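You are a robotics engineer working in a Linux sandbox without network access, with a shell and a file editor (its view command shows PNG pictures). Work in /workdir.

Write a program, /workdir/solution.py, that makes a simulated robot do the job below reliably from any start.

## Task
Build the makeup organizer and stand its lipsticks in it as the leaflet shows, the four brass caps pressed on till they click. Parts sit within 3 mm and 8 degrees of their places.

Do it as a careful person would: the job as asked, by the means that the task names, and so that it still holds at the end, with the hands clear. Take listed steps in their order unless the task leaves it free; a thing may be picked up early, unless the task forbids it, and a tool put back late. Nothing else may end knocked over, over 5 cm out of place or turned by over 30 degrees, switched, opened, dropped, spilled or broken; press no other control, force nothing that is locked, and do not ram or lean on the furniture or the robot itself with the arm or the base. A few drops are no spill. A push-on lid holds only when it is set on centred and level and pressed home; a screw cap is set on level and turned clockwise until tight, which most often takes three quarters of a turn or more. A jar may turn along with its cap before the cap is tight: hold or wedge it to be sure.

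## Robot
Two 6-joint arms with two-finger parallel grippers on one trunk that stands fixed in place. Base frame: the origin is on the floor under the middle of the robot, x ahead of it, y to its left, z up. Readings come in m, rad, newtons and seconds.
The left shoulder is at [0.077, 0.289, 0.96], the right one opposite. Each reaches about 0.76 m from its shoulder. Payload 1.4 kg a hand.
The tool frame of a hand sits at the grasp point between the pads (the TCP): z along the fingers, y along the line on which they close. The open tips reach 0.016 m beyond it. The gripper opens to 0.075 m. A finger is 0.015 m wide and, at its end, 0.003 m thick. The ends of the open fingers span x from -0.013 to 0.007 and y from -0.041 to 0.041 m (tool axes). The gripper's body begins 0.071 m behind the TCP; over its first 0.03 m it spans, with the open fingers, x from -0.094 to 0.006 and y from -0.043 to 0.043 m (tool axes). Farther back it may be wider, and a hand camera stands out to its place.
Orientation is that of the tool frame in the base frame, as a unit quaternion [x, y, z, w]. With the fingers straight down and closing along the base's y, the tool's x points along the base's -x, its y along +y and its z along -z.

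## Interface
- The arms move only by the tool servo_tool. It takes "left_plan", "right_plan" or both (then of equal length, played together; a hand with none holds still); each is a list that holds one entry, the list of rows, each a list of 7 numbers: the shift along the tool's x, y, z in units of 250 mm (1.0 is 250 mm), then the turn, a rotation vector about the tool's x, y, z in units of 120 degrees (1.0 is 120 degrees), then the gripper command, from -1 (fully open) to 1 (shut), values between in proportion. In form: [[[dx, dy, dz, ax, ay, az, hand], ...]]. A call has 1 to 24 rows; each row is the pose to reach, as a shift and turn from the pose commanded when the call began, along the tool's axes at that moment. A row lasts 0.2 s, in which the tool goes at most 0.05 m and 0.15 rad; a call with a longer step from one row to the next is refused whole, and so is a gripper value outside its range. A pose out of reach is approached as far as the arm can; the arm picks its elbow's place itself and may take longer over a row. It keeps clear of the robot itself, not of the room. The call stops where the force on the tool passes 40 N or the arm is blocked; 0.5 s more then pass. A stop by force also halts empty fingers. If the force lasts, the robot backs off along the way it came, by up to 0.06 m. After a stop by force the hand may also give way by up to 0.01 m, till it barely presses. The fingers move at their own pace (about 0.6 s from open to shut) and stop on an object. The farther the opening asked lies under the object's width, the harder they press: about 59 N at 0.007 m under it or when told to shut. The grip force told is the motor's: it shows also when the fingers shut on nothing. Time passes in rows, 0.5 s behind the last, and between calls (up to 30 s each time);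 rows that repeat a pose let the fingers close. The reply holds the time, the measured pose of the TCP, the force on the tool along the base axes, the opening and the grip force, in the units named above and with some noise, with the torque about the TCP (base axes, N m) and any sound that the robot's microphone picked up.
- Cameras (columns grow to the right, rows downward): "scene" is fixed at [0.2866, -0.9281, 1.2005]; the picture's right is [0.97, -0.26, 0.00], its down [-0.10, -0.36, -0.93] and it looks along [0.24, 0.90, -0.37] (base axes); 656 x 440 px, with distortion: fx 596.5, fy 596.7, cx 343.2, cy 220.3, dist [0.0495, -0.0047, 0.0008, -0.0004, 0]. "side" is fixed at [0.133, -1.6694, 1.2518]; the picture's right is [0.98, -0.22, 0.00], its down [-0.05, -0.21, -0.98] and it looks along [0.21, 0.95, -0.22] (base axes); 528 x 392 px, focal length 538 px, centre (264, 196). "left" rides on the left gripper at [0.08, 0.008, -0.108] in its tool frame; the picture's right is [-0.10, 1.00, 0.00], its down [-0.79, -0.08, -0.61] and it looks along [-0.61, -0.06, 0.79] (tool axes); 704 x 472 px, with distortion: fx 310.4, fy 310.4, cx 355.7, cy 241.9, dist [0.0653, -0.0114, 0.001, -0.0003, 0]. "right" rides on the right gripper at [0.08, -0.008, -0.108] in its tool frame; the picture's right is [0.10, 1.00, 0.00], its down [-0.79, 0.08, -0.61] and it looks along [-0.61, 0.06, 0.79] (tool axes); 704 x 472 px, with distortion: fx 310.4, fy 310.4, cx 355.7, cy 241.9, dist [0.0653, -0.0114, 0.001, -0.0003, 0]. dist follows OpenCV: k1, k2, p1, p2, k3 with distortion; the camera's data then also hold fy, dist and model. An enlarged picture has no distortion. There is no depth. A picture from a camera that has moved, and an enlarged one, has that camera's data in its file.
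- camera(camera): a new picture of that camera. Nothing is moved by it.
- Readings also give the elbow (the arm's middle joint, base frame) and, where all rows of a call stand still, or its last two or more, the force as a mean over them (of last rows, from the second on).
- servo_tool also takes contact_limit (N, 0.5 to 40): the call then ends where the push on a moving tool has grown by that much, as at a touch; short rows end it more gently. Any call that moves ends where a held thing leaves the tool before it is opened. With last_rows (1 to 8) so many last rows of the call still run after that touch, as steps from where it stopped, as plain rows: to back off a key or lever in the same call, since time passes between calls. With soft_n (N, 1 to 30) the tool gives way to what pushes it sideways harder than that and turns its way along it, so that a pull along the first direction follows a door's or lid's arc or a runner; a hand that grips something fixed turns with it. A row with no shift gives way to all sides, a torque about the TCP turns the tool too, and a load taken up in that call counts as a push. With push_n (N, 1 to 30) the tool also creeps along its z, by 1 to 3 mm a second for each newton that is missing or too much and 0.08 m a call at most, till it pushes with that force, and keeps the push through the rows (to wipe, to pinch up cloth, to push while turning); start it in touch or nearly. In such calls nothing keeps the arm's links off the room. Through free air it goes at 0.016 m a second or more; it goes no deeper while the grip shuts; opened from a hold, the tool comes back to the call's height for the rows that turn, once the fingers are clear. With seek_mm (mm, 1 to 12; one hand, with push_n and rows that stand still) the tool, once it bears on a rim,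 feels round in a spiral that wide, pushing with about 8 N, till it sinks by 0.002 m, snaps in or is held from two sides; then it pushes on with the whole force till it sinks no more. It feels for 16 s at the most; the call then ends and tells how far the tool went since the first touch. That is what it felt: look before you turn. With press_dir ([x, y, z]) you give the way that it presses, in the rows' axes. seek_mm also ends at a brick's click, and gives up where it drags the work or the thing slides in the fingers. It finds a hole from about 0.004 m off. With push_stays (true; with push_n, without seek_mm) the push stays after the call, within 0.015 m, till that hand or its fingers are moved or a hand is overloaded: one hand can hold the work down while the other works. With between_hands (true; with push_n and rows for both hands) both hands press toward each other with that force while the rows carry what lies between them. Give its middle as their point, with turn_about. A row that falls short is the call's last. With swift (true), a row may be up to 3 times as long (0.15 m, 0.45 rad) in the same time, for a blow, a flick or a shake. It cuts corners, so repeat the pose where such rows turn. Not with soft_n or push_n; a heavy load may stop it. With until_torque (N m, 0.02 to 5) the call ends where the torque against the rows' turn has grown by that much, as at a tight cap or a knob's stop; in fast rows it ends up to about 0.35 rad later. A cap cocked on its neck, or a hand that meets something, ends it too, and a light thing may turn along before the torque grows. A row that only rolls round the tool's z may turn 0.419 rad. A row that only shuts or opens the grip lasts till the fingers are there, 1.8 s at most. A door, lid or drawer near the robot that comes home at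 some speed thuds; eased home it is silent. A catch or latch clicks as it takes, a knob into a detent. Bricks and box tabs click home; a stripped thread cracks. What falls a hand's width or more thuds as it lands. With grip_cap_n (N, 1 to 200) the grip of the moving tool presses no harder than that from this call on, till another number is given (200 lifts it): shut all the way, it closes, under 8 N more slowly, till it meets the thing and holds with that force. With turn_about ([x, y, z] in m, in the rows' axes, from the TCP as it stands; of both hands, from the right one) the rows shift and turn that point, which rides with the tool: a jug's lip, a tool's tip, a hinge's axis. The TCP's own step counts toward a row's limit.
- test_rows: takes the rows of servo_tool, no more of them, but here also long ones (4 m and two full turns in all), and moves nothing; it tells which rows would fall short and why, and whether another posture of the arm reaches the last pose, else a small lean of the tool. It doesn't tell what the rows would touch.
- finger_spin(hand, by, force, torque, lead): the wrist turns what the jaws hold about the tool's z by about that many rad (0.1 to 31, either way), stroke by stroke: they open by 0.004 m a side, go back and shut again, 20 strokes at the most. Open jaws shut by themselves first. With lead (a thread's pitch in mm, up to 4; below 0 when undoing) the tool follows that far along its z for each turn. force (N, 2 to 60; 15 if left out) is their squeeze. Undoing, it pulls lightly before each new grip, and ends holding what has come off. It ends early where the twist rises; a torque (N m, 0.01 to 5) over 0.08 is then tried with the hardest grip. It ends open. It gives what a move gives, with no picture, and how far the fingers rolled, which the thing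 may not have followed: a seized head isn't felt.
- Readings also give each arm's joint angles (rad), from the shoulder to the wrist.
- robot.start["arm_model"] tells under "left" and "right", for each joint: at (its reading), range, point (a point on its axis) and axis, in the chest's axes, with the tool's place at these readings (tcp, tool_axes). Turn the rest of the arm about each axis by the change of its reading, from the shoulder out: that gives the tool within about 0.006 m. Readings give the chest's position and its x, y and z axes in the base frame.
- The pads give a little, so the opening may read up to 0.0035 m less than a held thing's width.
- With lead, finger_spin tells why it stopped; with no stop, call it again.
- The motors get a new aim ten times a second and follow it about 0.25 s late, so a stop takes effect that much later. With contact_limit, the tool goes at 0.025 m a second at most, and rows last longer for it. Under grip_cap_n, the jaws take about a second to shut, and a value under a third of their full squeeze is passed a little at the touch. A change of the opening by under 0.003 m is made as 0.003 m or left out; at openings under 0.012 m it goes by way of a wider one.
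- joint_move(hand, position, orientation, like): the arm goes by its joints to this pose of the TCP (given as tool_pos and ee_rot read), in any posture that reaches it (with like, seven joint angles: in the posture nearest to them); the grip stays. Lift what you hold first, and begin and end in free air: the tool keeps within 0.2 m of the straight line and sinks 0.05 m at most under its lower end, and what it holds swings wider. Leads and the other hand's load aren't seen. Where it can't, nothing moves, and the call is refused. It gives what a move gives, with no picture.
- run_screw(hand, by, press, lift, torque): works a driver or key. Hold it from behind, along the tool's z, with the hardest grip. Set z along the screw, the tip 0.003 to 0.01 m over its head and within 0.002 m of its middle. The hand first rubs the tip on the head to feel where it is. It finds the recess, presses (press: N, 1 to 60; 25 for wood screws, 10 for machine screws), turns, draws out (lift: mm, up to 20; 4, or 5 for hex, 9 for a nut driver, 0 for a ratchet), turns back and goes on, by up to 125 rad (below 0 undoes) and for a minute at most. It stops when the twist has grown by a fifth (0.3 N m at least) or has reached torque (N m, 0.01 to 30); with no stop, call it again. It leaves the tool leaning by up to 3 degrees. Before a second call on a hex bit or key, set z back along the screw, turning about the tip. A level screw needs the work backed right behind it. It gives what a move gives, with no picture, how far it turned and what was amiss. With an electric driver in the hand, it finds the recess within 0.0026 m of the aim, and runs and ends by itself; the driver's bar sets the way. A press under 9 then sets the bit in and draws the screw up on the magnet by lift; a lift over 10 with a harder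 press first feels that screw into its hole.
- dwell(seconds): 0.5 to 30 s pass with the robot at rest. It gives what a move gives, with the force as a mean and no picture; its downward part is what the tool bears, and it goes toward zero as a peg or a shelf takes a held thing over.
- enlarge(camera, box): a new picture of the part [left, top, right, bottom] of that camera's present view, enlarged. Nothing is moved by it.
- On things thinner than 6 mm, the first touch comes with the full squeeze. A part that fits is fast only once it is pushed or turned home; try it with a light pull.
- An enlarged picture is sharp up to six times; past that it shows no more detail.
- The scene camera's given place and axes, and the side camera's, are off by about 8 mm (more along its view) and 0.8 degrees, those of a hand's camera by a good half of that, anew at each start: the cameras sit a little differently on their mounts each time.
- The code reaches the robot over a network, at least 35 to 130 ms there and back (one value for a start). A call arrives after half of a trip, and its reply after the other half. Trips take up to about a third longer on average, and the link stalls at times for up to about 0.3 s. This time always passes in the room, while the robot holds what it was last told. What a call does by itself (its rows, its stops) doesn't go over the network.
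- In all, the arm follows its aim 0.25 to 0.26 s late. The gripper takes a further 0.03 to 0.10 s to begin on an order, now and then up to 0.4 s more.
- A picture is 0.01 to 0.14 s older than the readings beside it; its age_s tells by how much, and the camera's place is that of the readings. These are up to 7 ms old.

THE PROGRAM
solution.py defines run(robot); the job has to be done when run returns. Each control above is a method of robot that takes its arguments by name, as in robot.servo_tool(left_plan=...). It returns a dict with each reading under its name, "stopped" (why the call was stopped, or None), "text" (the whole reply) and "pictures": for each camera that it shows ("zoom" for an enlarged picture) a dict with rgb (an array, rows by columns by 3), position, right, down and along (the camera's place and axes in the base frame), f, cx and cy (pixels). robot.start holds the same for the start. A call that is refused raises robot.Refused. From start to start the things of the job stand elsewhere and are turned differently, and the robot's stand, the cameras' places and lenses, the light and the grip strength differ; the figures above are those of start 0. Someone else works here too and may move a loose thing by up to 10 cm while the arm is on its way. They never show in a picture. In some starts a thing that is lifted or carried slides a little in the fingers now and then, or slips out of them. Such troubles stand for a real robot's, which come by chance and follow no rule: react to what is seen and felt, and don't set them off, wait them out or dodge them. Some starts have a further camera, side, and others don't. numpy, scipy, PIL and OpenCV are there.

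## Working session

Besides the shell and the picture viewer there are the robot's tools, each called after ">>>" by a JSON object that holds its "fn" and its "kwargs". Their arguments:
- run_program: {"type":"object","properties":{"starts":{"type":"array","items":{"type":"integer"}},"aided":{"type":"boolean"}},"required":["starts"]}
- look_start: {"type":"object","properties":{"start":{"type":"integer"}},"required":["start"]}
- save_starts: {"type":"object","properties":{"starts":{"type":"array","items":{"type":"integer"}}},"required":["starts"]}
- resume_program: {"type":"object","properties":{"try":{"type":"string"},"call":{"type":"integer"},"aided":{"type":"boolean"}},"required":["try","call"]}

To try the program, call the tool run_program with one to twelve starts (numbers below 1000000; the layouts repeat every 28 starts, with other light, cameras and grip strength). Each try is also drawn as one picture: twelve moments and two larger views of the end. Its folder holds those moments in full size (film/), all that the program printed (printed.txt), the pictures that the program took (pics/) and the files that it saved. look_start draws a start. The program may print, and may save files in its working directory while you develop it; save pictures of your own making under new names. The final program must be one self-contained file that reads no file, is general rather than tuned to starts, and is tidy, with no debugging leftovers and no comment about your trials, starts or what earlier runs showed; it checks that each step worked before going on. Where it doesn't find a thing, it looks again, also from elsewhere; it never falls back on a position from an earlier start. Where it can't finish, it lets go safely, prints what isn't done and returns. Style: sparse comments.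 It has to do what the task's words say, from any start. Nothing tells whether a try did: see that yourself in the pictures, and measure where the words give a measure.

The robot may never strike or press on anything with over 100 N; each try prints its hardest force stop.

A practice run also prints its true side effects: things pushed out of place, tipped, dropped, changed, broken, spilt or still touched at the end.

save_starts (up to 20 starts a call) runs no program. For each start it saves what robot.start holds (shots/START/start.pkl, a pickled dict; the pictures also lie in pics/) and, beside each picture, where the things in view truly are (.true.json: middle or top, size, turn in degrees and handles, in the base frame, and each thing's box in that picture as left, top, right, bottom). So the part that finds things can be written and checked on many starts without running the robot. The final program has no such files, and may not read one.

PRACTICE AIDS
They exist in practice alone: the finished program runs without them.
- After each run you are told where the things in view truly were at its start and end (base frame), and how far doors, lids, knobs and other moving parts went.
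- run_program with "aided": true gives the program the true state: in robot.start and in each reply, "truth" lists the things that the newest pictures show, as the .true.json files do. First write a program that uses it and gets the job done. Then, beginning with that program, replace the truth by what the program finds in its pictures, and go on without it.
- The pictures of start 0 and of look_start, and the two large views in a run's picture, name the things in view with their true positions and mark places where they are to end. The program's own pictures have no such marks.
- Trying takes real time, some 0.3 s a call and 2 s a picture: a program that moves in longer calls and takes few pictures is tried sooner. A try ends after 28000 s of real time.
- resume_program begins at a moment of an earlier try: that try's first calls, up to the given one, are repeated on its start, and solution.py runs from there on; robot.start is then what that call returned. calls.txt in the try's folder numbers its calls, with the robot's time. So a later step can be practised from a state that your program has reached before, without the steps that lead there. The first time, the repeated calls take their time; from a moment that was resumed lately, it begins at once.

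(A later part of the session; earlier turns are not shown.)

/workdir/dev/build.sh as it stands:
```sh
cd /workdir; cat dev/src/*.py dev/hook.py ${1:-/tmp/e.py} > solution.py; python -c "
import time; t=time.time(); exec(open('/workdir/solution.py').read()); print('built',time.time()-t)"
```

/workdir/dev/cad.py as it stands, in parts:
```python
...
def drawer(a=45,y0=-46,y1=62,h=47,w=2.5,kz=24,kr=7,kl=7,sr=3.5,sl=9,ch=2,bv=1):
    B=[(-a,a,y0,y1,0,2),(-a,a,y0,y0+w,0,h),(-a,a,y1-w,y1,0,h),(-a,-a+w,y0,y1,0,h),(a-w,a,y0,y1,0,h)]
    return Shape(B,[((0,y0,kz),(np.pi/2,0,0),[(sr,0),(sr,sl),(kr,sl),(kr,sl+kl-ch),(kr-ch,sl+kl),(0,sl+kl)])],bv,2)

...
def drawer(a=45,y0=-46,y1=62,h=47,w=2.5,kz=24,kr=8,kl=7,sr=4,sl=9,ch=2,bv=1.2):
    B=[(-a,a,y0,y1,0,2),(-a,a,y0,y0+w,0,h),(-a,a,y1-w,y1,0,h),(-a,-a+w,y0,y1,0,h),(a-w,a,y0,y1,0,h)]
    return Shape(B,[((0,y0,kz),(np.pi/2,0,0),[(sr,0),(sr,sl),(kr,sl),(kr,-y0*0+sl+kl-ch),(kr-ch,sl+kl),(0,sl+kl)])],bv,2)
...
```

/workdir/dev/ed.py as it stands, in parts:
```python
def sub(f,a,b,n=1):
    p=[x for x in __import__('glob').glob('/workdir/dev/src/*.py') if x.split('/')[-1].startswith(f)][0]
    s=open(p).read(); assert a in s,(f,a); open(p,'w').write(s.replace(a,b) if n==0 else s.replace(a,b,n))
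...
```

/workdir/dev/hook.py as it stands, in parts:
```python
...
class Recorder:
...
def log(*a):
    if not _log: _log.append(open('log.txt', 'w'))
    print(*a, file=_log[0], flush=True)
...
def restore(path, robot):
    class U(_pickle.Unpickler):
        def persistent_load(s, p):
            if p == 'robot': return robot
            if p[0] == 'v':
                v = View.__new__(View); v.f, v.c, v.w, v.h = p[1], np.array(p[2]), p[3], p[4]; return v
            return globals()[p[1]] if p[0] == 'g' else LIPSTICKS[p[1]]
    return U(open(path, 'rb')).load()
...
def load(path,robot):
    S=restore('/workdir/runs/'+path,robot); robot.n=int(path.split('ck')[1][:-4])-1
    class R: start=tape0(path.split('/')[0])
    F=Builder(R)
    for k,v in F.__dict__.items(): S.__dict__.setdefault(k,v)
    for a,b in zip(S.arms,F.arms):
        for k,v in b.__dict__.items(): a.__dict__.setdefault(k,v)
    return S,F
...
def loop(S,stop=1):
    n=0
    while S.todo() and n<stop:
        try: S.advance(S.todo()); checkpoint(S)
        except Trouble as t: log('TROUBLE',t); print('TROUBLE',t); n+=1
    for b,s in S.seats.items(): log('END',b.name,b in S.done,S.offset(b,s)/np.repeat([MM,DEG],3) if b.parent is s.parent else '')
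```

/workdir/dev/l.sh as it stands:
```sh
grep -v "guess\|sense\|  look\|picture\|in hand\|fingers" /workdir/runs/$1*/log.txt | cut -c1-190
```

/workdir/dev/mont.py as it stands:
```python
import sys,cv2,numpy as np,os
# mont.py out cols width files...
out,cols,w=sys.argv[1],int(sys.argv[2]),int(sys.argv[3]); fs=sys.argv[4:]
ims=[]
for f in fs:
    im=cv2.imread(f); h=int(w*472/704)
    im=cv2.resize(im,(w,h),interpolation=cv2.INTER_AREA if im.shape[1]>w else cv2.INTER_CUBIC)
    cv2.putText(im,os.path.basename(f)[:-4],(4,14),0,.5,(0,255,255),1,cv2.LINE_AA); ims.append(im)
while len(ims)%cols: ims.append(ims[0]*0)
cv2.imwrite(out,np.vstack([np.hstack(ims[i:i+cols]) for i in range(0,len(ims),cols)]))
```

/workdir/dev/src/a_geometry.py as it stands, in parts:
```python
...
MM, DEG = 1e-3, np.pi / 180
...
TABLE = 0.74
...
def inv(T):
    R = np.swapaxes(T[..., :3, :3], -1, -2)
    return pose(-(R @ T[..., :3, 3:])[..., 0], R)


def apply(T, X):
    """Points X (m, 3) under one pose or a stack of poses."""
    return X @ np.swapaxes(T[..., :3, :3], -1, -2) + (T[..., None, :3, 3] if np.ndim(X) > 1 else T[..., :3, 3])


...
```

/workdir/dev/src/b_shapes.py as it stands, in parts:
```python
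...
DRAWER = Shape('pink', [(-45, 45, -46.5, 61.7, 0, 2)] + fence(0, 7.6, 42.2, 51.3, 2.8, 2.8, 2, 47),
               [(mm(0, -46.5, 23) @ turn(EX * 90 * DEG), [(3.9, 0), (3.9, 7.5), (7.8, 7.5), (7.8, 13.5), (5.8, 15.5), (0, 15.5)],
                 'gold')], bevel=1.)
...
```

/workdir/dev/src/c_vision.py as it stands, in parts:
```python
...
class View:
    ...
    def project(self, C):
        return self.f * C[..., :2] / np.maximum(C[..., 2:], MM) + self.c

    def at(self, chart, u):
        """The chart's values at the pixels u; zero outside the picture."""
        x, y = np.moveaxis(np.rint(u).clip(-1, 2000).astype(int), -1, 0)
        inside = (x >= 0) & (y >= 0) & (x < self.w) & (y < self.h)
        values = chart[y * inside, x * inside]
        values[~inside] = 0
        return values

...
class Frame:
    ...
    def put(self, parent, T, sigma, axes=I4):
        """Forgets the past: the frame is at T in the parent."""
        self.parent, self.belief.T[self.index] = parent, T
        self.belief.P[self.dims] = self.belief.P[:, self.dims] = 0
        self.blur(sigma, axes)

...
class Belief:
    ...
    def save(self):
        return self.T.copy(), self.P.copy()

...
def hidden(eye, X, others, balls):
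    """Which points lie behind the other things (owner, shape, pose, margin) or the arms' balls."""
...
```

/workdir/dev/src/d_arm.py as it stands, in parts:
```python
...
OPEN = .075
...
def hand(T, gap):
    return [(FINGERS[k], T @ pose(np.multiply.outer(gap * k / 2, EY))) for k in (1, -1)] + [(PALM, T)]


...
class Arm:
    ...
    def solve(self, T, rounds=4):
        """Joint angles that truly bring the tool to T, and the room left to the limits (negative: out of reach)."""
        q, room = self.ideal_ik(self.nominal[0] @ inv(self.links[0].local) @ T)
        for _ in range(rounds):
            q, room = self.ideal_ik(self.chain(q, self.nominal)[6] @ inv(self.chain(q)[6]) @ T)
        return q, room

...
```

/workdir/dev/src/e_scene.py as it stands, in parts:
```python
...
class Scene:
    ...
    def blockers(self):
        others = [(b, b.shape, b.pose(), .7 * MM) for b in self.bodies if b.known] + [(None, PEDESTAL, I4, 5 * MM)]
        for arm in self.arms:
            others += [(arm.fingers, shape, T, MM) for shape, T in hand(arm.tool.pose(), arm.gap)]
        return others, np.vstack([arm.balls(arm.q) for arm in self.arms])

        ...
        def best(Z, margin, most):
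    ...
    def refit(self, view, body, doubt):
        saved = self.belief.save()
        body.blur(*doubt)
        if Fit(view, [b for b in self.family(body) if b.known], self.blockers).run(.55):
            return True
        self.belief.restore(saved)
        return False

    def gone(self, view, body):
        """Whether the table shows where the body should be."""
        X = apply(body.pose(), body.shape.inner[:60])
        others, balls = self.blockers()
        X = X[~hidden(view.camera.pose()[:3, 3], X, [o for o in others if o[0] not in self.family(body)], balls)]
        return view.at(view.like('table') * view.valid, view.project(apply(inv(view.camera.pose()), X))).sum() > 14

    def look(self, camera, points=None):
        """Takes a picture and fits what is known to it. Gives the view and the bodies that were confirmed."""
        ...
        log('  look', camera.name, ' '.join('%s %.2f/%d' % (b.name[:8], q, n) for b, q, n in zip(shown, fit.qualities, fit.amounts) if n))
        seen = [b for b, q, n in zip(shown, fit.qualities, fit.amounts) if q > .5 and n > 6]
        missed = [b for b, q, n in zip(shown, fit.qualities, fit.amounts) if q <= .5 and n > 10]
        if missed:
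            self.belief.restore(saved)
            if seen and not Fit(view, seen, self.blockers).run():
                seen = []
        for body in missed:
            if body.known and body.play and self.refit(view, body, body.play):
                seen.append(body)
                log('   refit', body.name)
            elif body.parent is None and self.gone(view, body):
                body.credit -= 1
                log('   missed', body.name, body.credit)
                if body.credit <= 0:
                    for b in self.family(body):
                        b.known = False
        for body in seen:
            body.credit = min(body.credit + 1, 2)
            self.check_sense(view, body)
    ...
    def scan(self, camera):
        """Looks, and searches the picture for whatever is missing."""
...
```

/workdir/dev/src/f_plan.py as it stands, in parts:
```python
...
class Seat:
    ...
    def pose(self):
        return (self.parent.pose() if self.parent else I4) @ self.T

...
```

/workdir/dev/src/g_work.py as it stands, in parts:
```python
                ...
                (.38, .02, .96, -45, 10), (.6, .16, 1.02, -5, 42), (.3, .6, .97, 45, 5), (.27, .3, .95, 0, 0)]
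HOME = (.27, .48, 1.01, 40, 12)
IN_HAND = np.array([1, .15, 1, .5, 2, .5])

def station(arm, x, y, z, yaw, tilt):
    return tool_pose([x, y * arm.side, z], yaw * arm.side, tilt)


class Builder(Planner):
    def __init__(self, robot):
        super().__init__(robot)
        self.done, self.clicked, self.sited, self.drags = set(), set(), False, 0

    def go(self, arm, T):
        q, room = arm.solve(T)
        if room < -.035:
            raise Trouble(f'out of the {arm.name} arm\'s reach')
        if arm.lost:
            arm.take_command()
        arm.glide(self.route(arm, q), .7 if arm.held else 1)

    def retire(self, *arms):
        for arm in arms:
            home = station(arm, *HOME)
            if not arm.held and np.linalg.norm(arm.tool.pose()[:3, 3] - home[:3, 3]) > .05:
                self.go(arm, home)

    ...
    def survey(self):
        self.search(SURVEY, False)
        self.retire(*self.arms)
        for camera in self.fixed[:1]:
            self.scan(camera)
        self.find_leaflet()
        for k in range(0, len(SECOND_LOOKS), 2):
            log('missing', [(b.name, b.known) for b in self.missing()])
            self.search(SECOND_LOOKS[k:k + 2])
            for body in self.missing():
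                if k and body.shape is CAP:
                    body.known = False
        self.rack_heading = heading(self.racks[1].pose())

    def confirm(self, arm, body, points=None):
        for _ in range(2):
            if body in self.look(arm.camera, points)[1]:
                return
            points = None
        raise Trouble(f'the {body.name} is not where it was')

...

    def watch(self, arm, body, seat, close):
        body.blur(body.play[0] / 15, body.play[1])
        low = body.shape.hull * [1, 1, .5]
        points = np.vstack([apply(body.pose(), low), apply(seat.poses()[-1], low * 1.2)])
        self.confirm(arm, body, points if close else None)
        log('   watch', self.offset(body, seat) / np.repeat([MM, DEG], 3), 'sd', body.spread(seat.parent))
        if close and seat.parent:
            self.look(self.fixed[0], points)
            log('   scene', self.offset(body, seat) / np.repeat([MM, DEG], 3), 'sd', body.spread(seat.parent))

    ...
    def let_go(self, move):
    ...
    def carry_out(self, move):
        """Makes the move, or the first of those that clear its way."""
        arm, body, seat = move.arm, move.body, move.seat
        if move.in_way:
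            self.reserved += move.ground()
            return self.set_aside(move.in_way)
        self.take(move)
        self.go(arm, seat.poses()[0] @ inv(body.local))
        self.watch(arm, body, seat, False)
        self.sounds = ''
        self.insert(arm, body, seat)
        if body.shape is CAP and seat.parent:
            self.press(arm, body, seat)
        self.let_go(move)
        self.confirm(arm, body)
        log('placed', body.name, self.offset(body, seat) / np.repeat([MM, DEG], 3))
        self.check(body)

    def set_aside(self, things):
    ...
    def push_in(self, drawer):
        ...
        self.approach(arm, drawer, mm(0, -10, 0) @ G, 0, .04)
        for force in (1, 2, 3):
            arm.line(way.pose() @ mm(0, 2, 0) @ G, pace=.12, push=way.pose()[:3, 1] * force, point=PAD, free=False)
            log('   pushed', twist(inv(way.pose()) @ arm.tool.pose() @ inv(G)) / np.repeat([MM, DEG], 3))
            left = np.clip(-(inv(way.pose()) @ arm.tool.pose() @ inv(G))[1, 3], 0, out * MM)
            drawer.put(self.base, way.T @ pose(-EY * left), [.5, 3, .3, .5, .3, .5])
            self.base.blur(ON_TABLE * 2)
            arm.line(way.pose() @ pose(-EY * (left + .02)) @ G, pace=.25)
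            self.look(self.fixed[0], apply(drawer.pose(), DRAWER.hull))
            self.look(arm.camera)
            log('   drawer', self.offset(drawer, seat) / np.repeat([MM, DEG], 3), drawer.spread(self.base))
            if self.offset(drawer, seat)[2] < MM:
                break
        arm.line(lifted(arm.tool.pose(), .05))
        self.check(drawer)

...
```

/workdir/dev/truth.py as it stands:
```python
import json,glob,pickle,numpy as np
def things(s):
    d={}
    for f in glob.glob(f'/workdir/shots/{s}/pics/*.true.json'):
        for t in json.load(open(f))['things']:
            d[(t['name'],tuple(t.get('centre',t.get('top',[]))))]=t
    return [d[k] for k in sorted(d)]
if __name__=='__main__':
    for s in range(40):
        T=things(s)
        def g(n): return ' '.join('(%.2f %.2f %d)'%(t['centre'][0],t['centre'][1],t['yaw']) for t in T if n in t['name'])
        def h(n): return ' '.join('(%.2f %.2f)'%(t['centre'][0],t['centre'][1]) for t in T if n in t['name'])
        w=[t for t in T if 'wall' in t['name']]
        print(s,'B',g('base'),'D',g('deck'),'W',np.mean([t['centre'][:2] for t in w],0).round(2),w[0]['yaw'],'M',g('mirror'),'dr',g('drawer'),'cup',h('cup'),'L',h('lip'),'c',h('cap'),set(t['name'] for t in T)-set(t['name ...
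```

View /tmp/m.png

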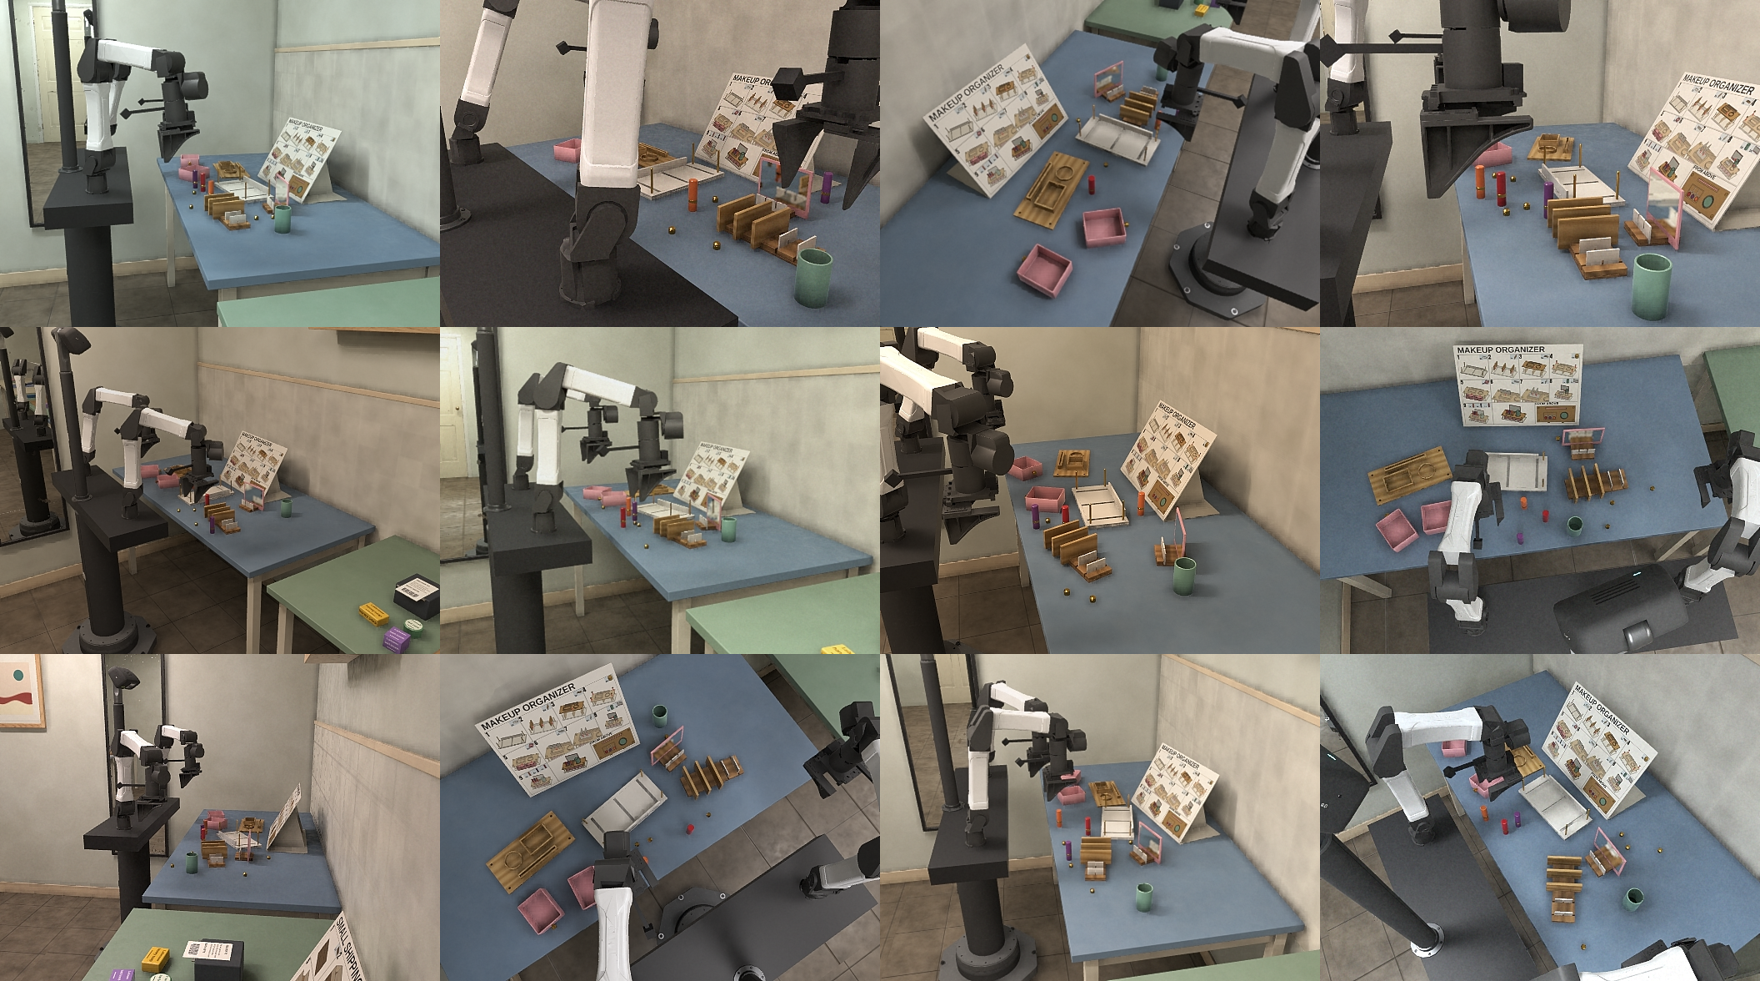

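```bash
cd /workdir; cat dev/ed.py; cat > /tmp/p.py <<'E'
from ed import *
sub('g','''HOME = (.27, .48, 1.01, 40, 12)
''','''HOMES = [(.06 + .29 * np.cos(a * DEG), .3 + .29 * np.sin(a * DEG), 1.01, a, 12) for a in (40, 60, 80, 100)]
''')
sub('g','''        self.done, self.clicked, self.sited, self.drags = set(), set(), False, 0
''','''        self.done, self.clicked, self.sited, self.drags = set(), set(), False, 0
        self.homes = [self.choose_home(arm) for arm in self.arms]

    def choose_home(self, arm):
        """The resting pose in which the arm hides least of the table from the scene camera."""
        X = np.stack(np.meshgrid(np.linspace(.38, .6, 8), np.linspace(-.25, .3, 16), TABLE + .08), -1).reshape(-1, 3)
        homes, eye = [station(arm, *home) for home in HOMES], self.fixed[0].pose()[:3, 3]
        return min(homes, key=lambda T: hidden(eye, X, [(None, *s, .01) for s in hand(T, OPEN)], arm.balls(arm.solve(T)[0])).sum())
''')
sub('g','''            home = station(arm, *HOME)
''','''            home = self.homes[self.arms.index(arm)]
''')
sub('g','''        if close and seat.parent:
            self.look(self.fixed[0], points)
''','''        if close and seat.parent:
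            self.second_view(body, points)
''')
sub('g','''    def watch(self''','''    def second_view(self, body, points):
        """Refines the body's pose with the fixed camera that sees it best."""
        def shown(camera):
            others, balls = self.blockers()
            u = camera.plain.project(apply(inv(camera.pose()), points))
            return (camera.plain.at(camera.plain.valid, u) > hidden(camera.pose()[:3, 3], points, [o for o in others if o[0] is not body], balls)).mean()

        camera, saved = max(self.fixed, key=lambda c: shown(c) + .2 * (c is self.fixed[0])), self.belief.save()
        if shown(camera) > .2:
            before = body.pose()
            if body not in self.look(camera, points)[1]:
                self.belief.T = saved[0]
                self.belief.P = saved[1]

    def watch(self''')
sub('g','''            before = body.pose()
            if body not in self.look(camera, points)[1]:
                self.belief.T = saved[0]
                self.belief.P = saved[1]
''','''            if body not in self.look(camera, points)[1]:
                self.belief.restore(saved)
''')
sub('g','''        self.retire(*self.arms)
        for camera in self.fixed[:1]:
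            self.scan(camera)
''','''        self.retire(*self.arms)
        self.scan(self.fixed[0])
        for camera in self.fixed[1:]:
            self.look(camera)
''')
sub('e','''            if body.known and body.play and self.refit(view, body, body.play):''','''            if camera.parent and body.known and body.play and self.refit(view, body, body.play):''')
sub('e','''            elif body.parent is None and self.gone(view, body):''','''            elif camera.parent and body.parent is None and self.gone(view, body):''')
sub('g','''        self.let_go(move)
        self.confirm(arm, body)
''','''        self.let_go(move)
        if body in self.clicked:
            body.put(seat.parent, seat.T, .2)
        self.confirm(arm, body)
''')
sub('g','''            self.look(self.fixed[0], apply(drawer.pose(), DRAWER.hull))
            self.look(arm.camera)
''','''            self.look(arm.camera)
            self.second_view(drawer, apply(drawer.pose(), DRAWER.hull))
''')
E
PYTHONPATH=dev python /tmp/p.py
cat > /tmp/e.py <<'E'
def run(robot):
    robot=Recorder(robot); S,F=load('017_start0/ck516.pkl',robot)
    S.homes=[S.choose_home(a) for a in S.arms]; log([h[:3,3] for h in S.homes])
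    S.retire(*S.arms); S.look(S.fixed[1])
    loop(S)
E
sh dev/build.sh; sed -n '510,520p' runs/017_start0/calls.txt; ls runs/017_start0/*.pkl
```

```text
def sub(f,a,b,n=1):
    p=[x for x in __import__('glob').glob('/workdir/dev/src/*.py') if x.split('/')[-1].startswith(f)][0]
    s=open(p).read(); assert a in s,(f,a); open(p,'w').write(s.replace(a,b) if n==0 else s.replace(a,b,n))
def cut(f,a,b,new):
    p=[x for x in __import__('glob').glob('/workdir/dev/src/*.py') if x.split('/')[-1].startswith(f)][0]
    s=open(p).read(); i=s.index(a); j=s.index(b,i+1) if b else len(s); open(p,'w').write(s[:i]+new+s[j:])
built 1.661085605621338
510 824.9 s servo_tool
511 829.9 s servo_tool
512 831.5 s servo_tool
513 832.9 s servo_tool
514 833.9 s servo_tool
515 835.9 s servo_tool
516 836.0 s camera
517 844.1 s servo_tool
518 849.8 s servo_tool
519 851.9 s servo_tool
520 852.0 s camera
runs/017_start0/ck489.pkl
runs/017_start0/ck517.pkl
runs/017_start0/ck558.pkl
runs/017_start0/tape.pkl
```

```bash
cd /workdir; sed -i 's/ck516/ck517/' /tmp/e.py; sh dev/build.sh
```

```text
built 1.04954195022583
```

>>> {"fn": "resume_program", "kwargs": {"try": "017_start0", "call": 516, "aided": true}}

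```text
start 0: the program crashed; ended at 881 s after 20 calls; force stops 0; side effects: mo cap is still touched; picture: runs/018_start0/film.png
truly, at the start (base frame, m): organizer base middle [0.602, -0.023, 0.78], turned -78.0 degrees; bamboo wall panel middle [0.464, -0.219, 0.773], turned -83.0 degrees; bamboo wall panel middle [0.469, -0.264, 0.773], turned -83.0 degrees; bamboo wall panel middle [0.475, -0.309, 0.773], turned -83.0 degrees; organizer deck middle [0.642, 0.331, 0.755], turned -94.0 degrees; small pink drawer middle [0.47, 0.469, 0.763], turned -10.0 degrees; small pink drawer middle [0.457, 0.236, 0.763], turned 124.0 degrees; long divider middle [0.641, -0.252, 0.762], turned -3.0 degrees; short divider middle [0.48, -0.348, 0.762], turned -83.0 degrees; short divider middle [0.485, -0.388, 0.762], turned -83.0 degrees; framed mirror panel middle [0.681, -0.254, 0.8], turned -93.0 degrees; green brush cup middle [0.612, -0.446, 0.777], turned 54.0 degrees; red lipstick tube middle [0.451, 0.023, 0.778], turned -92.0 degrees; purple lipstick tube middle [0.43, 0.079, 0.778], turned 45.0 degrees; orange lipstick tube middle [0.459, -0.099, 0.778], turned -102.0 degrees; brass rod cap middle [0.411, -0.007, 0.747], turned -62.0 degrees
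truly, at the end (base frame, m): organizer base middle [0.483, -0.029, 0.78], turned -95.0 degrees; bamboo wall panel middle [0.491, 0.071, 0.776], turned -95.0 degrees; bamboo wall panel middle [0.475, -0.128, 0.776], turned -94.0 degrees; organizer deck middle [0.483, -0.028, 0.819], turned -94.0 degrees; small pink drawer middle [0.47, 0.469, 0.763], turned -10.0 degrees; small pink drawer middle [0.457, 0.236, 0.763], turned 124.0 degrees; long divider middle [0.641, -0.252, 0.762], turned -3.0 degrees; short divider middle [0.48, -0.347, 0.762], turned -83.0 degrees; short divider middle [0.485, -0.387, 0.762], turned -83.0 degrees; framed mirror panel middle [0.681, -0.254, 0.8], turned -93.0 degrees; green brush cup middle [0.612, -0.446, 0.777], turned 54.0 degrees; red lipstick tube middle [0.422, 0.349, 0.778], turned 28.0 degrees; purple lipstick tube middle [0.425, 0.623, 0.778], turned 86.0 degrees; orange lipstick tube middle [0.455, -0.503, 0.778], turned -145.0 degrees; brass rod cap middle [0.423, -0.146, 0.819], turned -23.0 degrees; brass rod cap middle [0.443, 0.099, 0.832], turned -89.0 degrees
Traceback (most recent call last):
  File "solution.py", line 1981, in run
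    loop(S)
    ~~~~^^^
  File "solution.py", line 1974, in loop
    try: S.advance(S.todo()); checkpoint(S)
         ~~~~~~~~~^^^^^^^^^^
  File "solution.py", line 1900, in advance
    return self.carry_out(move)
           ~~~~~~~~~~~~~~^^^^^^
  File "solution.py", line 1782, in carry_out
    self.insert(arm, body, seat)
    ~~~~~~~~~~~^^^^^^^^^^^^^^^^^
  File "solution.py", line 1727, in insert
    self.watch(arm, body, seat, True)
    ~~~~~~~~~~^^^^^^^^^^^^^^^^^^^^^^^
  File "solution.py", line 1713, in watch
    self.second_view(body, points)
    ~~~~~~~~~~~~~~~~^^^^^^^^^^^^^^
  File "solution.py", line 1701, in second_view
    camera, saved = max(self.fixed, key=lambda c: shown(c) + .2 * (c is self.fixed[0])), self.belief.save()
                    ~~~^^^^^^^^^^^^^^^^^^^^^^^^^^^^^^^^^^^^^^^^^^^^^^^^^^^^^^^^^^^^^^^^
  File "solution.py", line 1701, in <lambda>
    camera, saved = max(self.fixed, key=lambda c: shown(c) + .2 * (c is self.fixed[0])), self.belief.save()
                                                  ~~~~~^^^
  File "solution.py", line 1699, in shown
    return (camera.plain.at(camera.plain.valid, u) > hidden(camera.pose()[:3, 3], points, [o for o in others if o[0] is not body], balls)).mean()
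                            ^^^^^^^^^^^^^^^^^^
AttributeError: 'View' object has no attribute 'valid'
```

```bash
cd /workdir; sh dev/l.sh 018 | tail -150
```

```text
[array([0.28, 0.49, 1.01]), array([ 0.11, -0.59,  1.01])]
plan cap left row 7 tilt 35 skew 0 0 cost 0.7 0.6 1.3 seat []
   refit mirror rack
took cap miss 1.5 gap 13.2 37.4
   watch [-0.39  2.16 23.38  0.39  0.49 -0.  ] sd [0.8  0.27 0.36 1.08 1.03 1.99]
   watch [-1.06  0.01 12.46 -0.04 -0.56 -0.  ] sd [0.58 0.17 0.26 0.72 0.67 1.82]
```

```bash
cd /workdir; cat > /tmp/p.py <<'E'
from ed import *
sub('g','''            u = camera.plain.project(apply(inv(camera.pose()), points))
            return (camera.plain.at(camera.plain.valid, u) > hidden(camera.pose()[:3, 3], points, [o for o in others if o[0] is not body], balls)).mean()
''','''            inside = (abs(camera.plain.project(apply(inv(camera.pose()), points)) / camera.plain.c - 1) < .9).all(1)
            return (inside > hidden(camera.pose()[:3, 3], points, [o for o in others if o[0] is not body], balls)).mean()
''')
E
PYTHONPATH=dev python /tmp/p.py; sh dev/build.sh
```

```text
built 1.5819129943847656
```

>>> {"fn": "resume_program", "kwargs": {"try": "017_start0", "call": 516, "aided": true}}

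```text
start 0: the program ran to its end; ended at 945 s after 55 calls; force stops 0; side effects: mo cap is still touched; picture: runs/019_start0/film.png
truly, at the start (base frame, m): organizer base middle [0.602, -0.023, 0.78], turned -78.0 degrees; bamboo wall panel middle [0.464, -0.219, 0.773], turned -83.0 degrees; bamboo wall panel middle [0.469, -0.264, 0.773], turned -83.0 degrees; bamboo wall panel middle [0.475, -0.309, 0.773], turned -83.0 degrees; organizer deck middle [0.642, 0.331, 0.755], turned -94.0 degrees; small pink drawer middle [0.47, 0.469, 0.763], turned -10.0 degrees; small pink drawer middle [0.457, 0.236, 0.763], turned 124.0 degrees; long divider middle [0.641, -0.252, 0.762], turned -3.0 degrees; short divider middle [0.48, -0.348, 0.762], turned -83.0 degrees; short divider middle [0.485, -0.388, 0.762], turned -83.0 degrees; framed mirror panel middle [0.681, -0.254, 0.8], turned -93.0 degrees; green brush cup middle [0.612, -0.446, 0.777], turned 54.0 degrees; red lipstick tube middle [0.451, 0.023, 0.778], turned -92.0 degrees; purple lipstick tube middle [0.43, 0.079, 0.778], turned 45.0 degrees; orange lipstick tube middle [0.459, -0.099, 0.778], turned -102.0 degrees; brass rod cap middle [0.411, -0.007, 0.747], turned -62.0 degrees
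truly, at the end (base frame, m): organizer base middle [0.483, -0.029, 0.78], turned -95.0 degrees; bamboo wall panel middle [0.491, 0.071, 0.776], turned -95.0 degrees; bamboo wall panel middle [0.475, -0.128, 0.776], turned -94.0 degrees; organizer deck middle [0.483, -0.028, 0.819], turned -94.0 degrees; small pink drawer middle [0.47, 0.469, 0.763], turned -10.0 degrees; small pink drawer middle [0.457, 0.236, 0.763], turned 124.0 degrees; long divider middle [0.641, -0.252, 0.762], turned -3.0 degrees; short divider middle [0.48, -0.347, 0.762], turned -83.0 degrees; short divider middle [0.485, -0.387, 0.762], turned -83.0 degrees; framed mirror panel middle [0.681, -0.254, 0.8], turned -93.0 degrees; green brush cup middle [0.612, -0.446, 0.777], turned 54.0 degrees; red lipstick tube middle [0.422, 0.349, 0.778], turned 28.0 degrees; purple lipstick tube middle [0.425, 0.623, 0.778], turned 86.0 degrees; orange lipstick tube middle [0.455, -0.503, 0.778], turned -145.0 degrees; brass rod cap middle [0.423, -0.146, 0.819], turned -23.0 degrees; brass rod cap middle [0.443, 0.097, 0.819], turned -88.0 degrees
TROUBLE the cap is not where it was
```

```bash
cd /workdir; sh dev/l.sh 019 | tail -150
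```

```text
[array([0.28, 0.49, 1.01]), array([ 0.11, -0.59,  1.01])]
plan cap left row 7 tilt 35 skew 0 0 cost 0.7 0.6 1.3 seat []
   refit mirror rack
took cap miss 0.5 gap 13.2 37.5
   watch [-1.79  1.8  22.51  0.47  0.83 -0.  ] sd [0.77 0.26 0.36 1.06 0.99 1.98]
   watch [ 0.79 -0.54 11.59 -0.32 -0.2  -0.  ] sd [0.56 0.15 0.26 0.66 0.65 1.8 ]
   scene [ 0.79 -0.54 11.59 -0.32 -0.2  -0.  ] sd [0.56 0.15 0.26 0.66 0.65 1.8 ]
   insert 0 [ 0.1   0.02  5.94  0.05  0.01 -0.  ]
   insert 0 [ 0.5   0.53  2.    0.01 -0.14  0.  ]
   press 4 [ 0.15  0.27  0.08  0.12 -0.09  0.  ] 
   press 7 [-0.34  0.31 -0.25 -0.02  0.09  0.  ] 
   press 10 [-0.59 -0.15 -1.61  0.14  0.05 -0.  ] snap
placed cap [ 0.15  0.06  0.31  0.01  0.01 -0.  ]
CHECKPOINT 551  cpu 13
plan cap right row 10 tilt 54 skew 0 0 cost 1.4 1.1 2.5 seat []
   refit mirror rack
took cap miss 0.3 gap 13.0 40.1
   refit long divider
   watch [-2.21  1.08 24.    0.08 -0.76  0.  ] sd [0.53 0.74 0.15 0.94 0.94 1.42]
TROUBLE the cap is not where it was
END wall True [ 0.05  0.02 -0.   -0.    0.01 -0.05]
END wall True [-0.23  0.34 -0.   -0.07 -0.05  0.2 ]
END wall True [ 0.17 -0.4   0.    0.06 -0.22  0.33]
END deck True [-0.5  -0.36 -0.02 -0.09 -0.    0.15]
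END cap True [-0.19  0.2   0.55 -0.11  0.59  0.  ]
END cap True [-0.07  0.11  0.51 -0.03 -0.01 -0.  ]
END cap True [ 0.12 -0.11  0.57  0.38  0.06 -0.  ]
END cap False 
END drawer False 
END drawer False 
END long divider False 
END short divider False 
END short divider False 
END cup False 
END mirror False 
END red lipstick False 
END purple lipstick False 
END orange lipstick False 
```

```bash
cd /workdir; tail -42 runs/019_start0/log.txt | head -24| cut -c1-220; ls -la --time-style=full-iso runs/019_start0/o*.jpg | cut -c30-; python dev/mont.py /tmp/m.png 2 704 $(ls runs/019_start0/o*.jpg | tail -4)
```

```text
  look left base 0.66/224 deck 0.78/425 mirror r 0.56/54 wall 0.83/11 long div 0.73/63 mirror 0.57/109 cup 0.64/33 cap 0.64/27 cap 0.76/48 cap 0.80/10 cap 0.69/13
  picture 551
placed cap [ 0.15  0.06  0.31  0.01  0.01 -0.  ]
CHECKPOINT 551  cpu 13
plan cap right row 10 tilt 54 skew 0 0 cost 1.4 1.1 2.5 seat []
  look right wall rac 0.47/81 mirror r 0.48/81 short di 0.66/39 long div 0.64/147 mirror 0.97/64 cup 0.72/107 cap 0.58/53
   refit mirror rack
  picture 556
  look right wall rac 0.25/66 mirror r 0.38/94 short di 0.84/34 long div 0.34/129 mirror 0.97/19 cup 0.65/80 cap 0.67/47
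  picture 558
took cap miss 0.3 gap 13.0 40.1
   in hand [-0.76  0.01 -0.55  0.   -0.07 -0.23]
  look right wall rac 0.44/86 mirror r 0.52/94 short di 0.74/43 long div 0.45/133 mirror 0.98/44 cup 0.72/119 cap 0.70/30
   refit long divider
  picture 563
   in hand [-0.87  0.11 -0.97 -0.04  1.76 -0.38]
  look right deck 0.53/227 drawer 0.22/103 cap 0.58/28 cap 0.72/30
  picture 566
   watch [-2.21  1.08 24.    0.08 -0.76  0.  ] sd [0.53 0.74 0.15 0.94 0.94 1.42]
  look right deck 0.58/89 cap 0.49/17
  picture 570
  look right deck 0.64/171 drawer 0.14/114 wall 0.00/7 cap 0.46/32 cap 0.43/12
  picture 571
TROUBLE the cap is not where it was
1 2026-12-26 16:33:59.430100003 +0000 runs/019_start0/o518.jpg
2 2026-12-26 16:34:28.990098675 +0000 runs/019_start0/o521.jpg
3 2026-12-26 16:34:34.874328503 +0000 runs/019_start0/o523.jpg
0 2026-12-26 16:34:53.935389086 +0000 runs/019_start0/o529.jpg
6 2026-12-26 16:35:17.444382678 +0000 runs/019_start0/o532.jpg
2 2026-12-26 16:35:38.172501415 +0000 runs/019_start0/o537.jpg
1 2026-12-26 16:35:41.254424151 +0000 runs/019_start0/o538.jpg
1 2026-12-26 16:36:30.074910685 +0000 runs/019_start0/o551.jpg
7 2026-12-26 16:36:57.684844098 +0000 runs/019_start0/o556.jpg
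2 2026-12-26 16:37:03.607060223 +0000 runs/019_start0/o558.jpg
5 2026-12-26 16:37:19.878091001 +0000 runs/019_start0/o563.jpg
0 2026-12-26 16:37:49.507788856 +0000 runs/019_start0/o566.jpg
5 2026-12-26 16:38:04.279675670 +0000 runs/019_start0/o570.jpg
9 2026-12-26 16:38:07.596541666 +0000 runs/019_start0/o571.jpg
```

View /tmp/m.png

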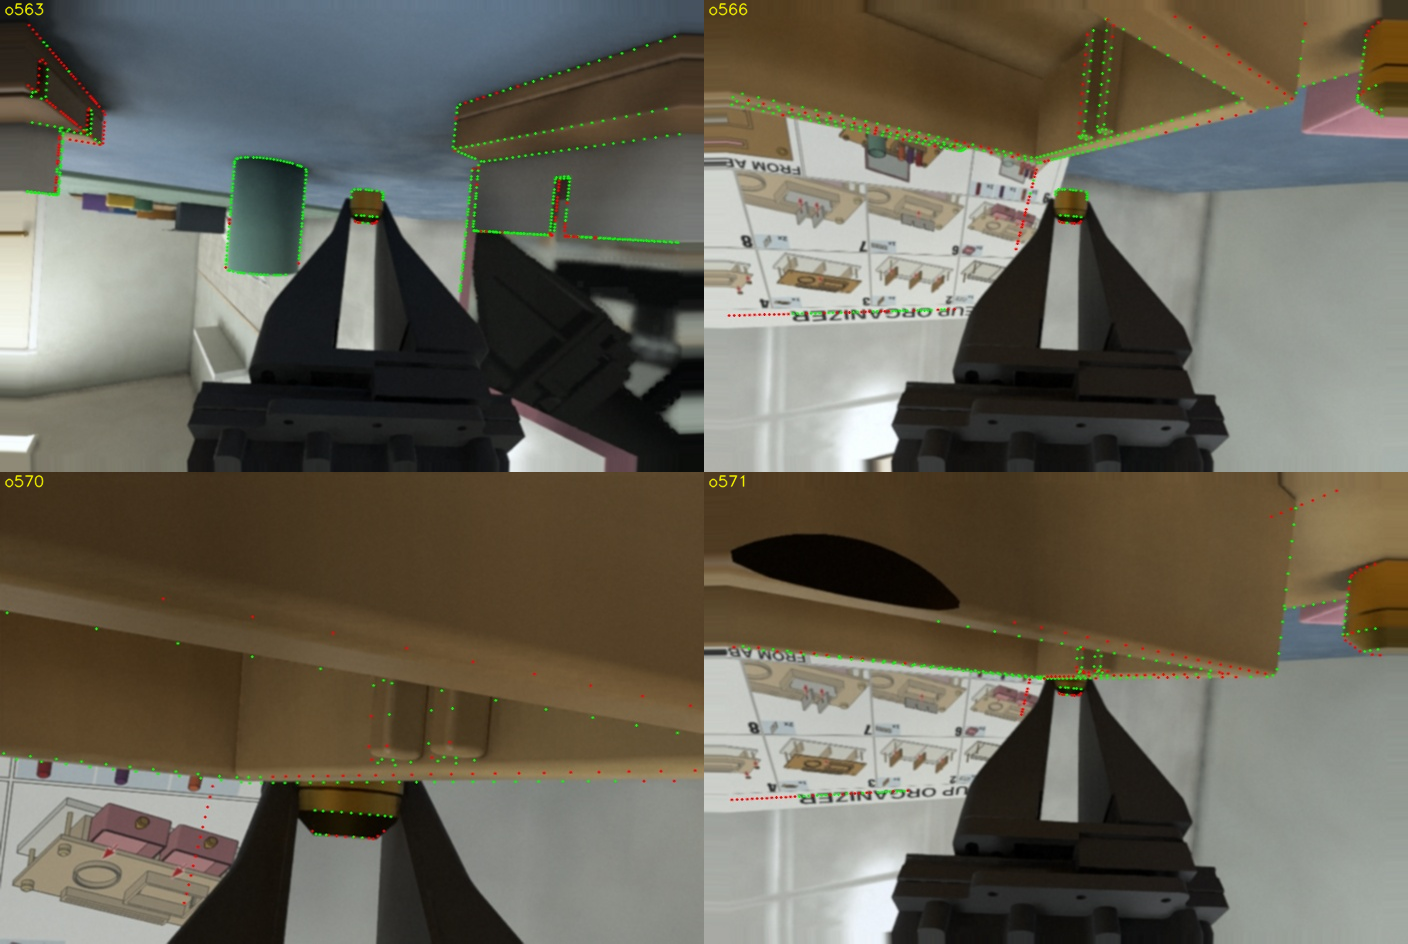

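```bash
cd /workdir; for d in runs/*; do f=$(ls -tr $d/pics/* 2>/dev/null| head -1); l=$(ls -tr $d/pics/* $d/*.jpg $d/log.txt 2>/dev/null | tail -1); echo $d $(stat -c %w $d | cut -c12-19) $(stat -c %w $d/tape.pkl 2>/dev/null| cut -c12-19) $(stat -c %y $d/tape.pkl 2>/dev/null| cut -c12-19) $(stat -c %y $d/film.png | cut -c12-19) $(tail -1 $d/calls.txt) $(ls $d/pics | grep -c png); done; du -sh runs; df -h /workdir | tail -1
```

```text
runs/003_start10 12:36:38 00:00:00 9 0.8 s enlarge 13
runs/004_start0 12:40:08 00:00:00 18 15.5 s test_rows 9
runs/005_start0 12:42:40 00:00:00 46 27.5 s enlarge 28
runs/005_start28 12:42:41 00:00:00 46 30.1 s enlarge 28
runs/006_start0 12:45:51 00:00:00 145 122.6 s dwell 22
runs/007_start0 12:54:50 00:00:00 170 152.6 s camera 68
runs/007_start15 12:54:51 00:00:00 170 147.5 s camera 68
runs/007_start3 12:54:54 00:00:00 170 165.9 s camera 68
runs/007_start4 12:54:54 00:00:00 170 157.0 s camera 68
runs/008_start10 13:14:23 00:00:00 33 30.8 s servo_tool 20
runs/008_start15 13:14:24 00:00:00 33 32.0 s servo_tool 20
runs/009_start1 13:29:34 13:29:35 13:31:29 00:00:00 59 84.2 s dwell 13
runs/009_start11 13:29:37 13:29:39 13:31:40 00:00:00 59 86.5 s dwell 13
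runs/009_start12 13:28:54 13:28:57 13:31:00 00:00:00 59 85.4 s dwell 13
runs/009_start20 13:28:54 13:28:57 13:31:02 00:00:00 59 85.6 s dwell 13
runs/009_start21 13:29:37 13:29:39 13:31:35 00:00:00 59 84.6 s dwell 13
runs/009_start4 13:28:55 13:28:57 13:31:07 00:00:00 59 87.7 s dwell 13
runs/009_start6 13:29:36 13:29:39 13:31:42 00:00:00 59 86.4 s dwell 13
runs/009_start7 13:28:54 13:28:57 13:31:10 00:00:00 59 87.0 s dwell 13
runs/010_start0 14:08:27 14:08:29 14:09:51 00:00:00 21 39.3 s camera 13
runs/010_start2 14:08:22 14:08:23 14:10:50 00:00:00 38 75.6 s camera 20
runs/011_start0 14:12:12 14:13:12 14:20:10 00:00:00 133 223.2 s camera 29
runs/012_start0 14:21:47 14:28:37 14:31:19 00:00:00 179 309.7 s servo_tool 18
runs/013_start0 14:39:22 14:39:24 14:41:29 00:00:00 160 281.2 s servo_tool 7
runs/014_start0 14:46:54 14:46:56 14:53:20 00:00:00 125 209.6 s camera 30
runs/015_start0 15:21:04 15:21:06 15:45:06 00:00:00 459 735.9 s camera 126
runs/016_start0 15:47:55 16:05:38 16:09:55 00:00:00 504 817.0 s servo_tool 16
runs/017_start0 16:12:15 16:13:26 16:22:23 00:00:00 597 980.7 s servo_tool 32
runs/018_start0 16:26:08 16:29:52 16:31:39 00:00:00 536 881.5 s enlarge 7
runs/019_start0 16:33:47 16:33:49 16:38:07 00:00:00 571 945.1 s camera 15
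740M	runs
/dev/vda        252G  2.6G   79G   4% /
```

```bash
cd /workdir; cat dev/sim.py dev/fake.py | head -120; cat dev/build.sh
```

```text
# kinematic dry run of the whole job: perfect arms, perfect sight
exec(open('/workdir/dev/fake.py').read())
import time
ns['log']=lambda *a: LOG.append(' '.join(map(str,a)))
LOG=[]
def play(a,path,*x,**k): a.reading=a.q=np.array(path)[-1]; [setattr(l,'joint',turn(ax*t)) for l,ax,t in zip(a.links,a.axes,a.q-ZERO)]; a.gap=a.opening if not a.held else a.gap; a.scene.sounds+='snap'; return {}
def grip(a,o,s=None): a.opening=o; a.gap=o or a.scene.width; return {a.name+'_grasp_force':0}
Arm.play=play; Arm.grip=grip; Arm.relax=lambda a:None; Arm.take_command=lambda a:None
Scene.look=lambda S,c,p=None:(None,S.bodies)
_p=Builder.pinch
def pinch(S,m): S.width=m.grips.width[m.row]; _p(S,m)
Builder.pinch=pinch
_l=Builder.let_go
def let_go(S,m):
    _l(S,m); m.body.put(m.seat.parent,m.seat.T@m.seat.way[-1],0)
Builder.let_go=let_go
def dry(S,verbose=False):
    del LOG[:]; t=time.time(); S.rack_heading=heading(S.racks[1].pose()); R0=S.racks[1].pose(); err=''
    for a in S.arms: a.lost=False; play(a,[a.solve(station(a,*HOME))[0]])
    for n in range(60):
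        todo=[b for st in S.steps for b in st if b.known and b not in S.done]
        if not todo: break
        st=[st for st in S.steps if todo[0] in st][0]
        try: S.advance([b for b in todo if b in st])
        except Trouble as e: err=str(e); break
    else: err='endless'
    L=[l for l in LOG if l.startswith(('plan','site','push '))]
    if verbose: print('\n'.join(L))
    B=S.base.pose(); d=inv(R0)@S.racks[1].pose()
    worst=max([(float(l.split('cost ')[1].split()[0])+float(l.split('cost ')[1].split()[1]),l[5:14]) for l in L if l.startswith('plan') and l.endswith('seat []')] or [(0,'')])
    return '%-34s moves %d parks %d drags %d base %.2f %.2f %d rack %d mm %d deg worst %.1f %s  %.0fs'%(err or 'ok',n,sum('park' in l and l.endswith('[]') for l in L),sum(l.startswith('dragged') for l in LOG),*B[:2,3],heading(B)/DEG,np.linalg.norm(apply(d,EX*.02)-EX*.02)/MM,heading(d)/DEG,*worst,time.time()-t)
from collections import Counter
def why(S):
    todo=[b for st in S.steps for b in st if b.known and b not in S.done]
    for b in [b for st in S.steps if todo[0] in st for b in st if b in todo]:
        for a in S.arms:
            if a.held: print('   holding',a.name,a.tool.pose()[:3,3]); continue
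            for seat in (None,S.seats[b]):
                c,w=S.assess(a,b,seat); print('   ',b.name,b.pose()[:2,3] if not seat else 'seat',a.name,'min %.1f'%c.min(),'n',len(w),dict(Counter(getattr(t,'name',t) for v in w.values() for t in set(v))))
if __name__=='__main__':
    for s in [int(a) for a in sys.argv[1:] if a[0]!='-']:
        S=scene(s); S.leaflet.put(None,pose([max(.76,S.base.pose()[0,3]+.17),S.base.pose()[1,3],.745])@spin(-np.pi/2)@LEANING,0); S.leaflet.known=True
        r=dry(S,'-v' in sys.argv); print(s,r,flush=True)
        if r[:2]!='ok': print('\n'.join([l for l in LOG if l.startswith('site')][-2:])); why(S)
# builds a scene from the true start positions, for offline planning
import sys,pickle; sys.path.insert(0,'/workdir/dev')
from core import *
from truth import things
ns=load_src(); ns['log']=lambda *a:None; globals().update({k:v for k,v in ns.items() if not k.startswith('__')})
def scene(s):
    class R: start=pickle.load(open(f'/workdir/shots/{s}/start.pkl','rb'))
    S=Builder(R); T=things(s); g=lambda n:[t for t in T if n in t['name']]
    def put(b,t,off=(0,0,0)):
        b.put(None,pose([*t['centre'][:2],TABLE])@spin(t['yaw']*DEG)@mm(*off),0); b.known=True; b.credit=2
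    put(S.base,g('base')[0]); put(S.deck,g('deck')[0]); put(S.cup,g('cup')[0])
    for b,t in zip(S.drawers,g('drawer')): put(b,t)
    for b in S.lipsticks:
        for t in g(b.name.split()[0]+' lip'): put(b,t)
    for b,t in zip(S.caps,g('cap')): put(b,t)
    w=np.mean([t['centre'][:2] for t in g('wall')],0); sh=np.mean([t['centre'][:2] for t in g('short')],0); d=sh-w
    S.racks[0].put(None,pose([*w,TABLE])@spin(np.arctan2(d[1],d[0]))@mm(-45,0,0),0)
    m=np.array(g('mirror')[0]['centre'][:2]); l=np.array(g('long')[0]['centre'][:2]); d=m-l
    S.racks[1].put(None,pose([*l,TABLE])@spin(np.arctan2(d[1],d[0])),0)
    for r in S.racks:
        for b in S.family(r): b.known=True; b.credit=2
    S.bare[:]=(GRID[...,0]>.28)&(GRID[...,0]<.9)&(abs(GRID[...,1])<.72)
    for a in S.arms: a.note(a.solve(station(a,*HOME))[0])
    return S
cd /workdir; cat dev/src/*.py dev/hook.py ${1:-/tmp/e.py} > solution.py; python -c "
import time; t=time.time(); exec(open('/workdir/solution.py').read()); print('built',time.time()-t)"
```

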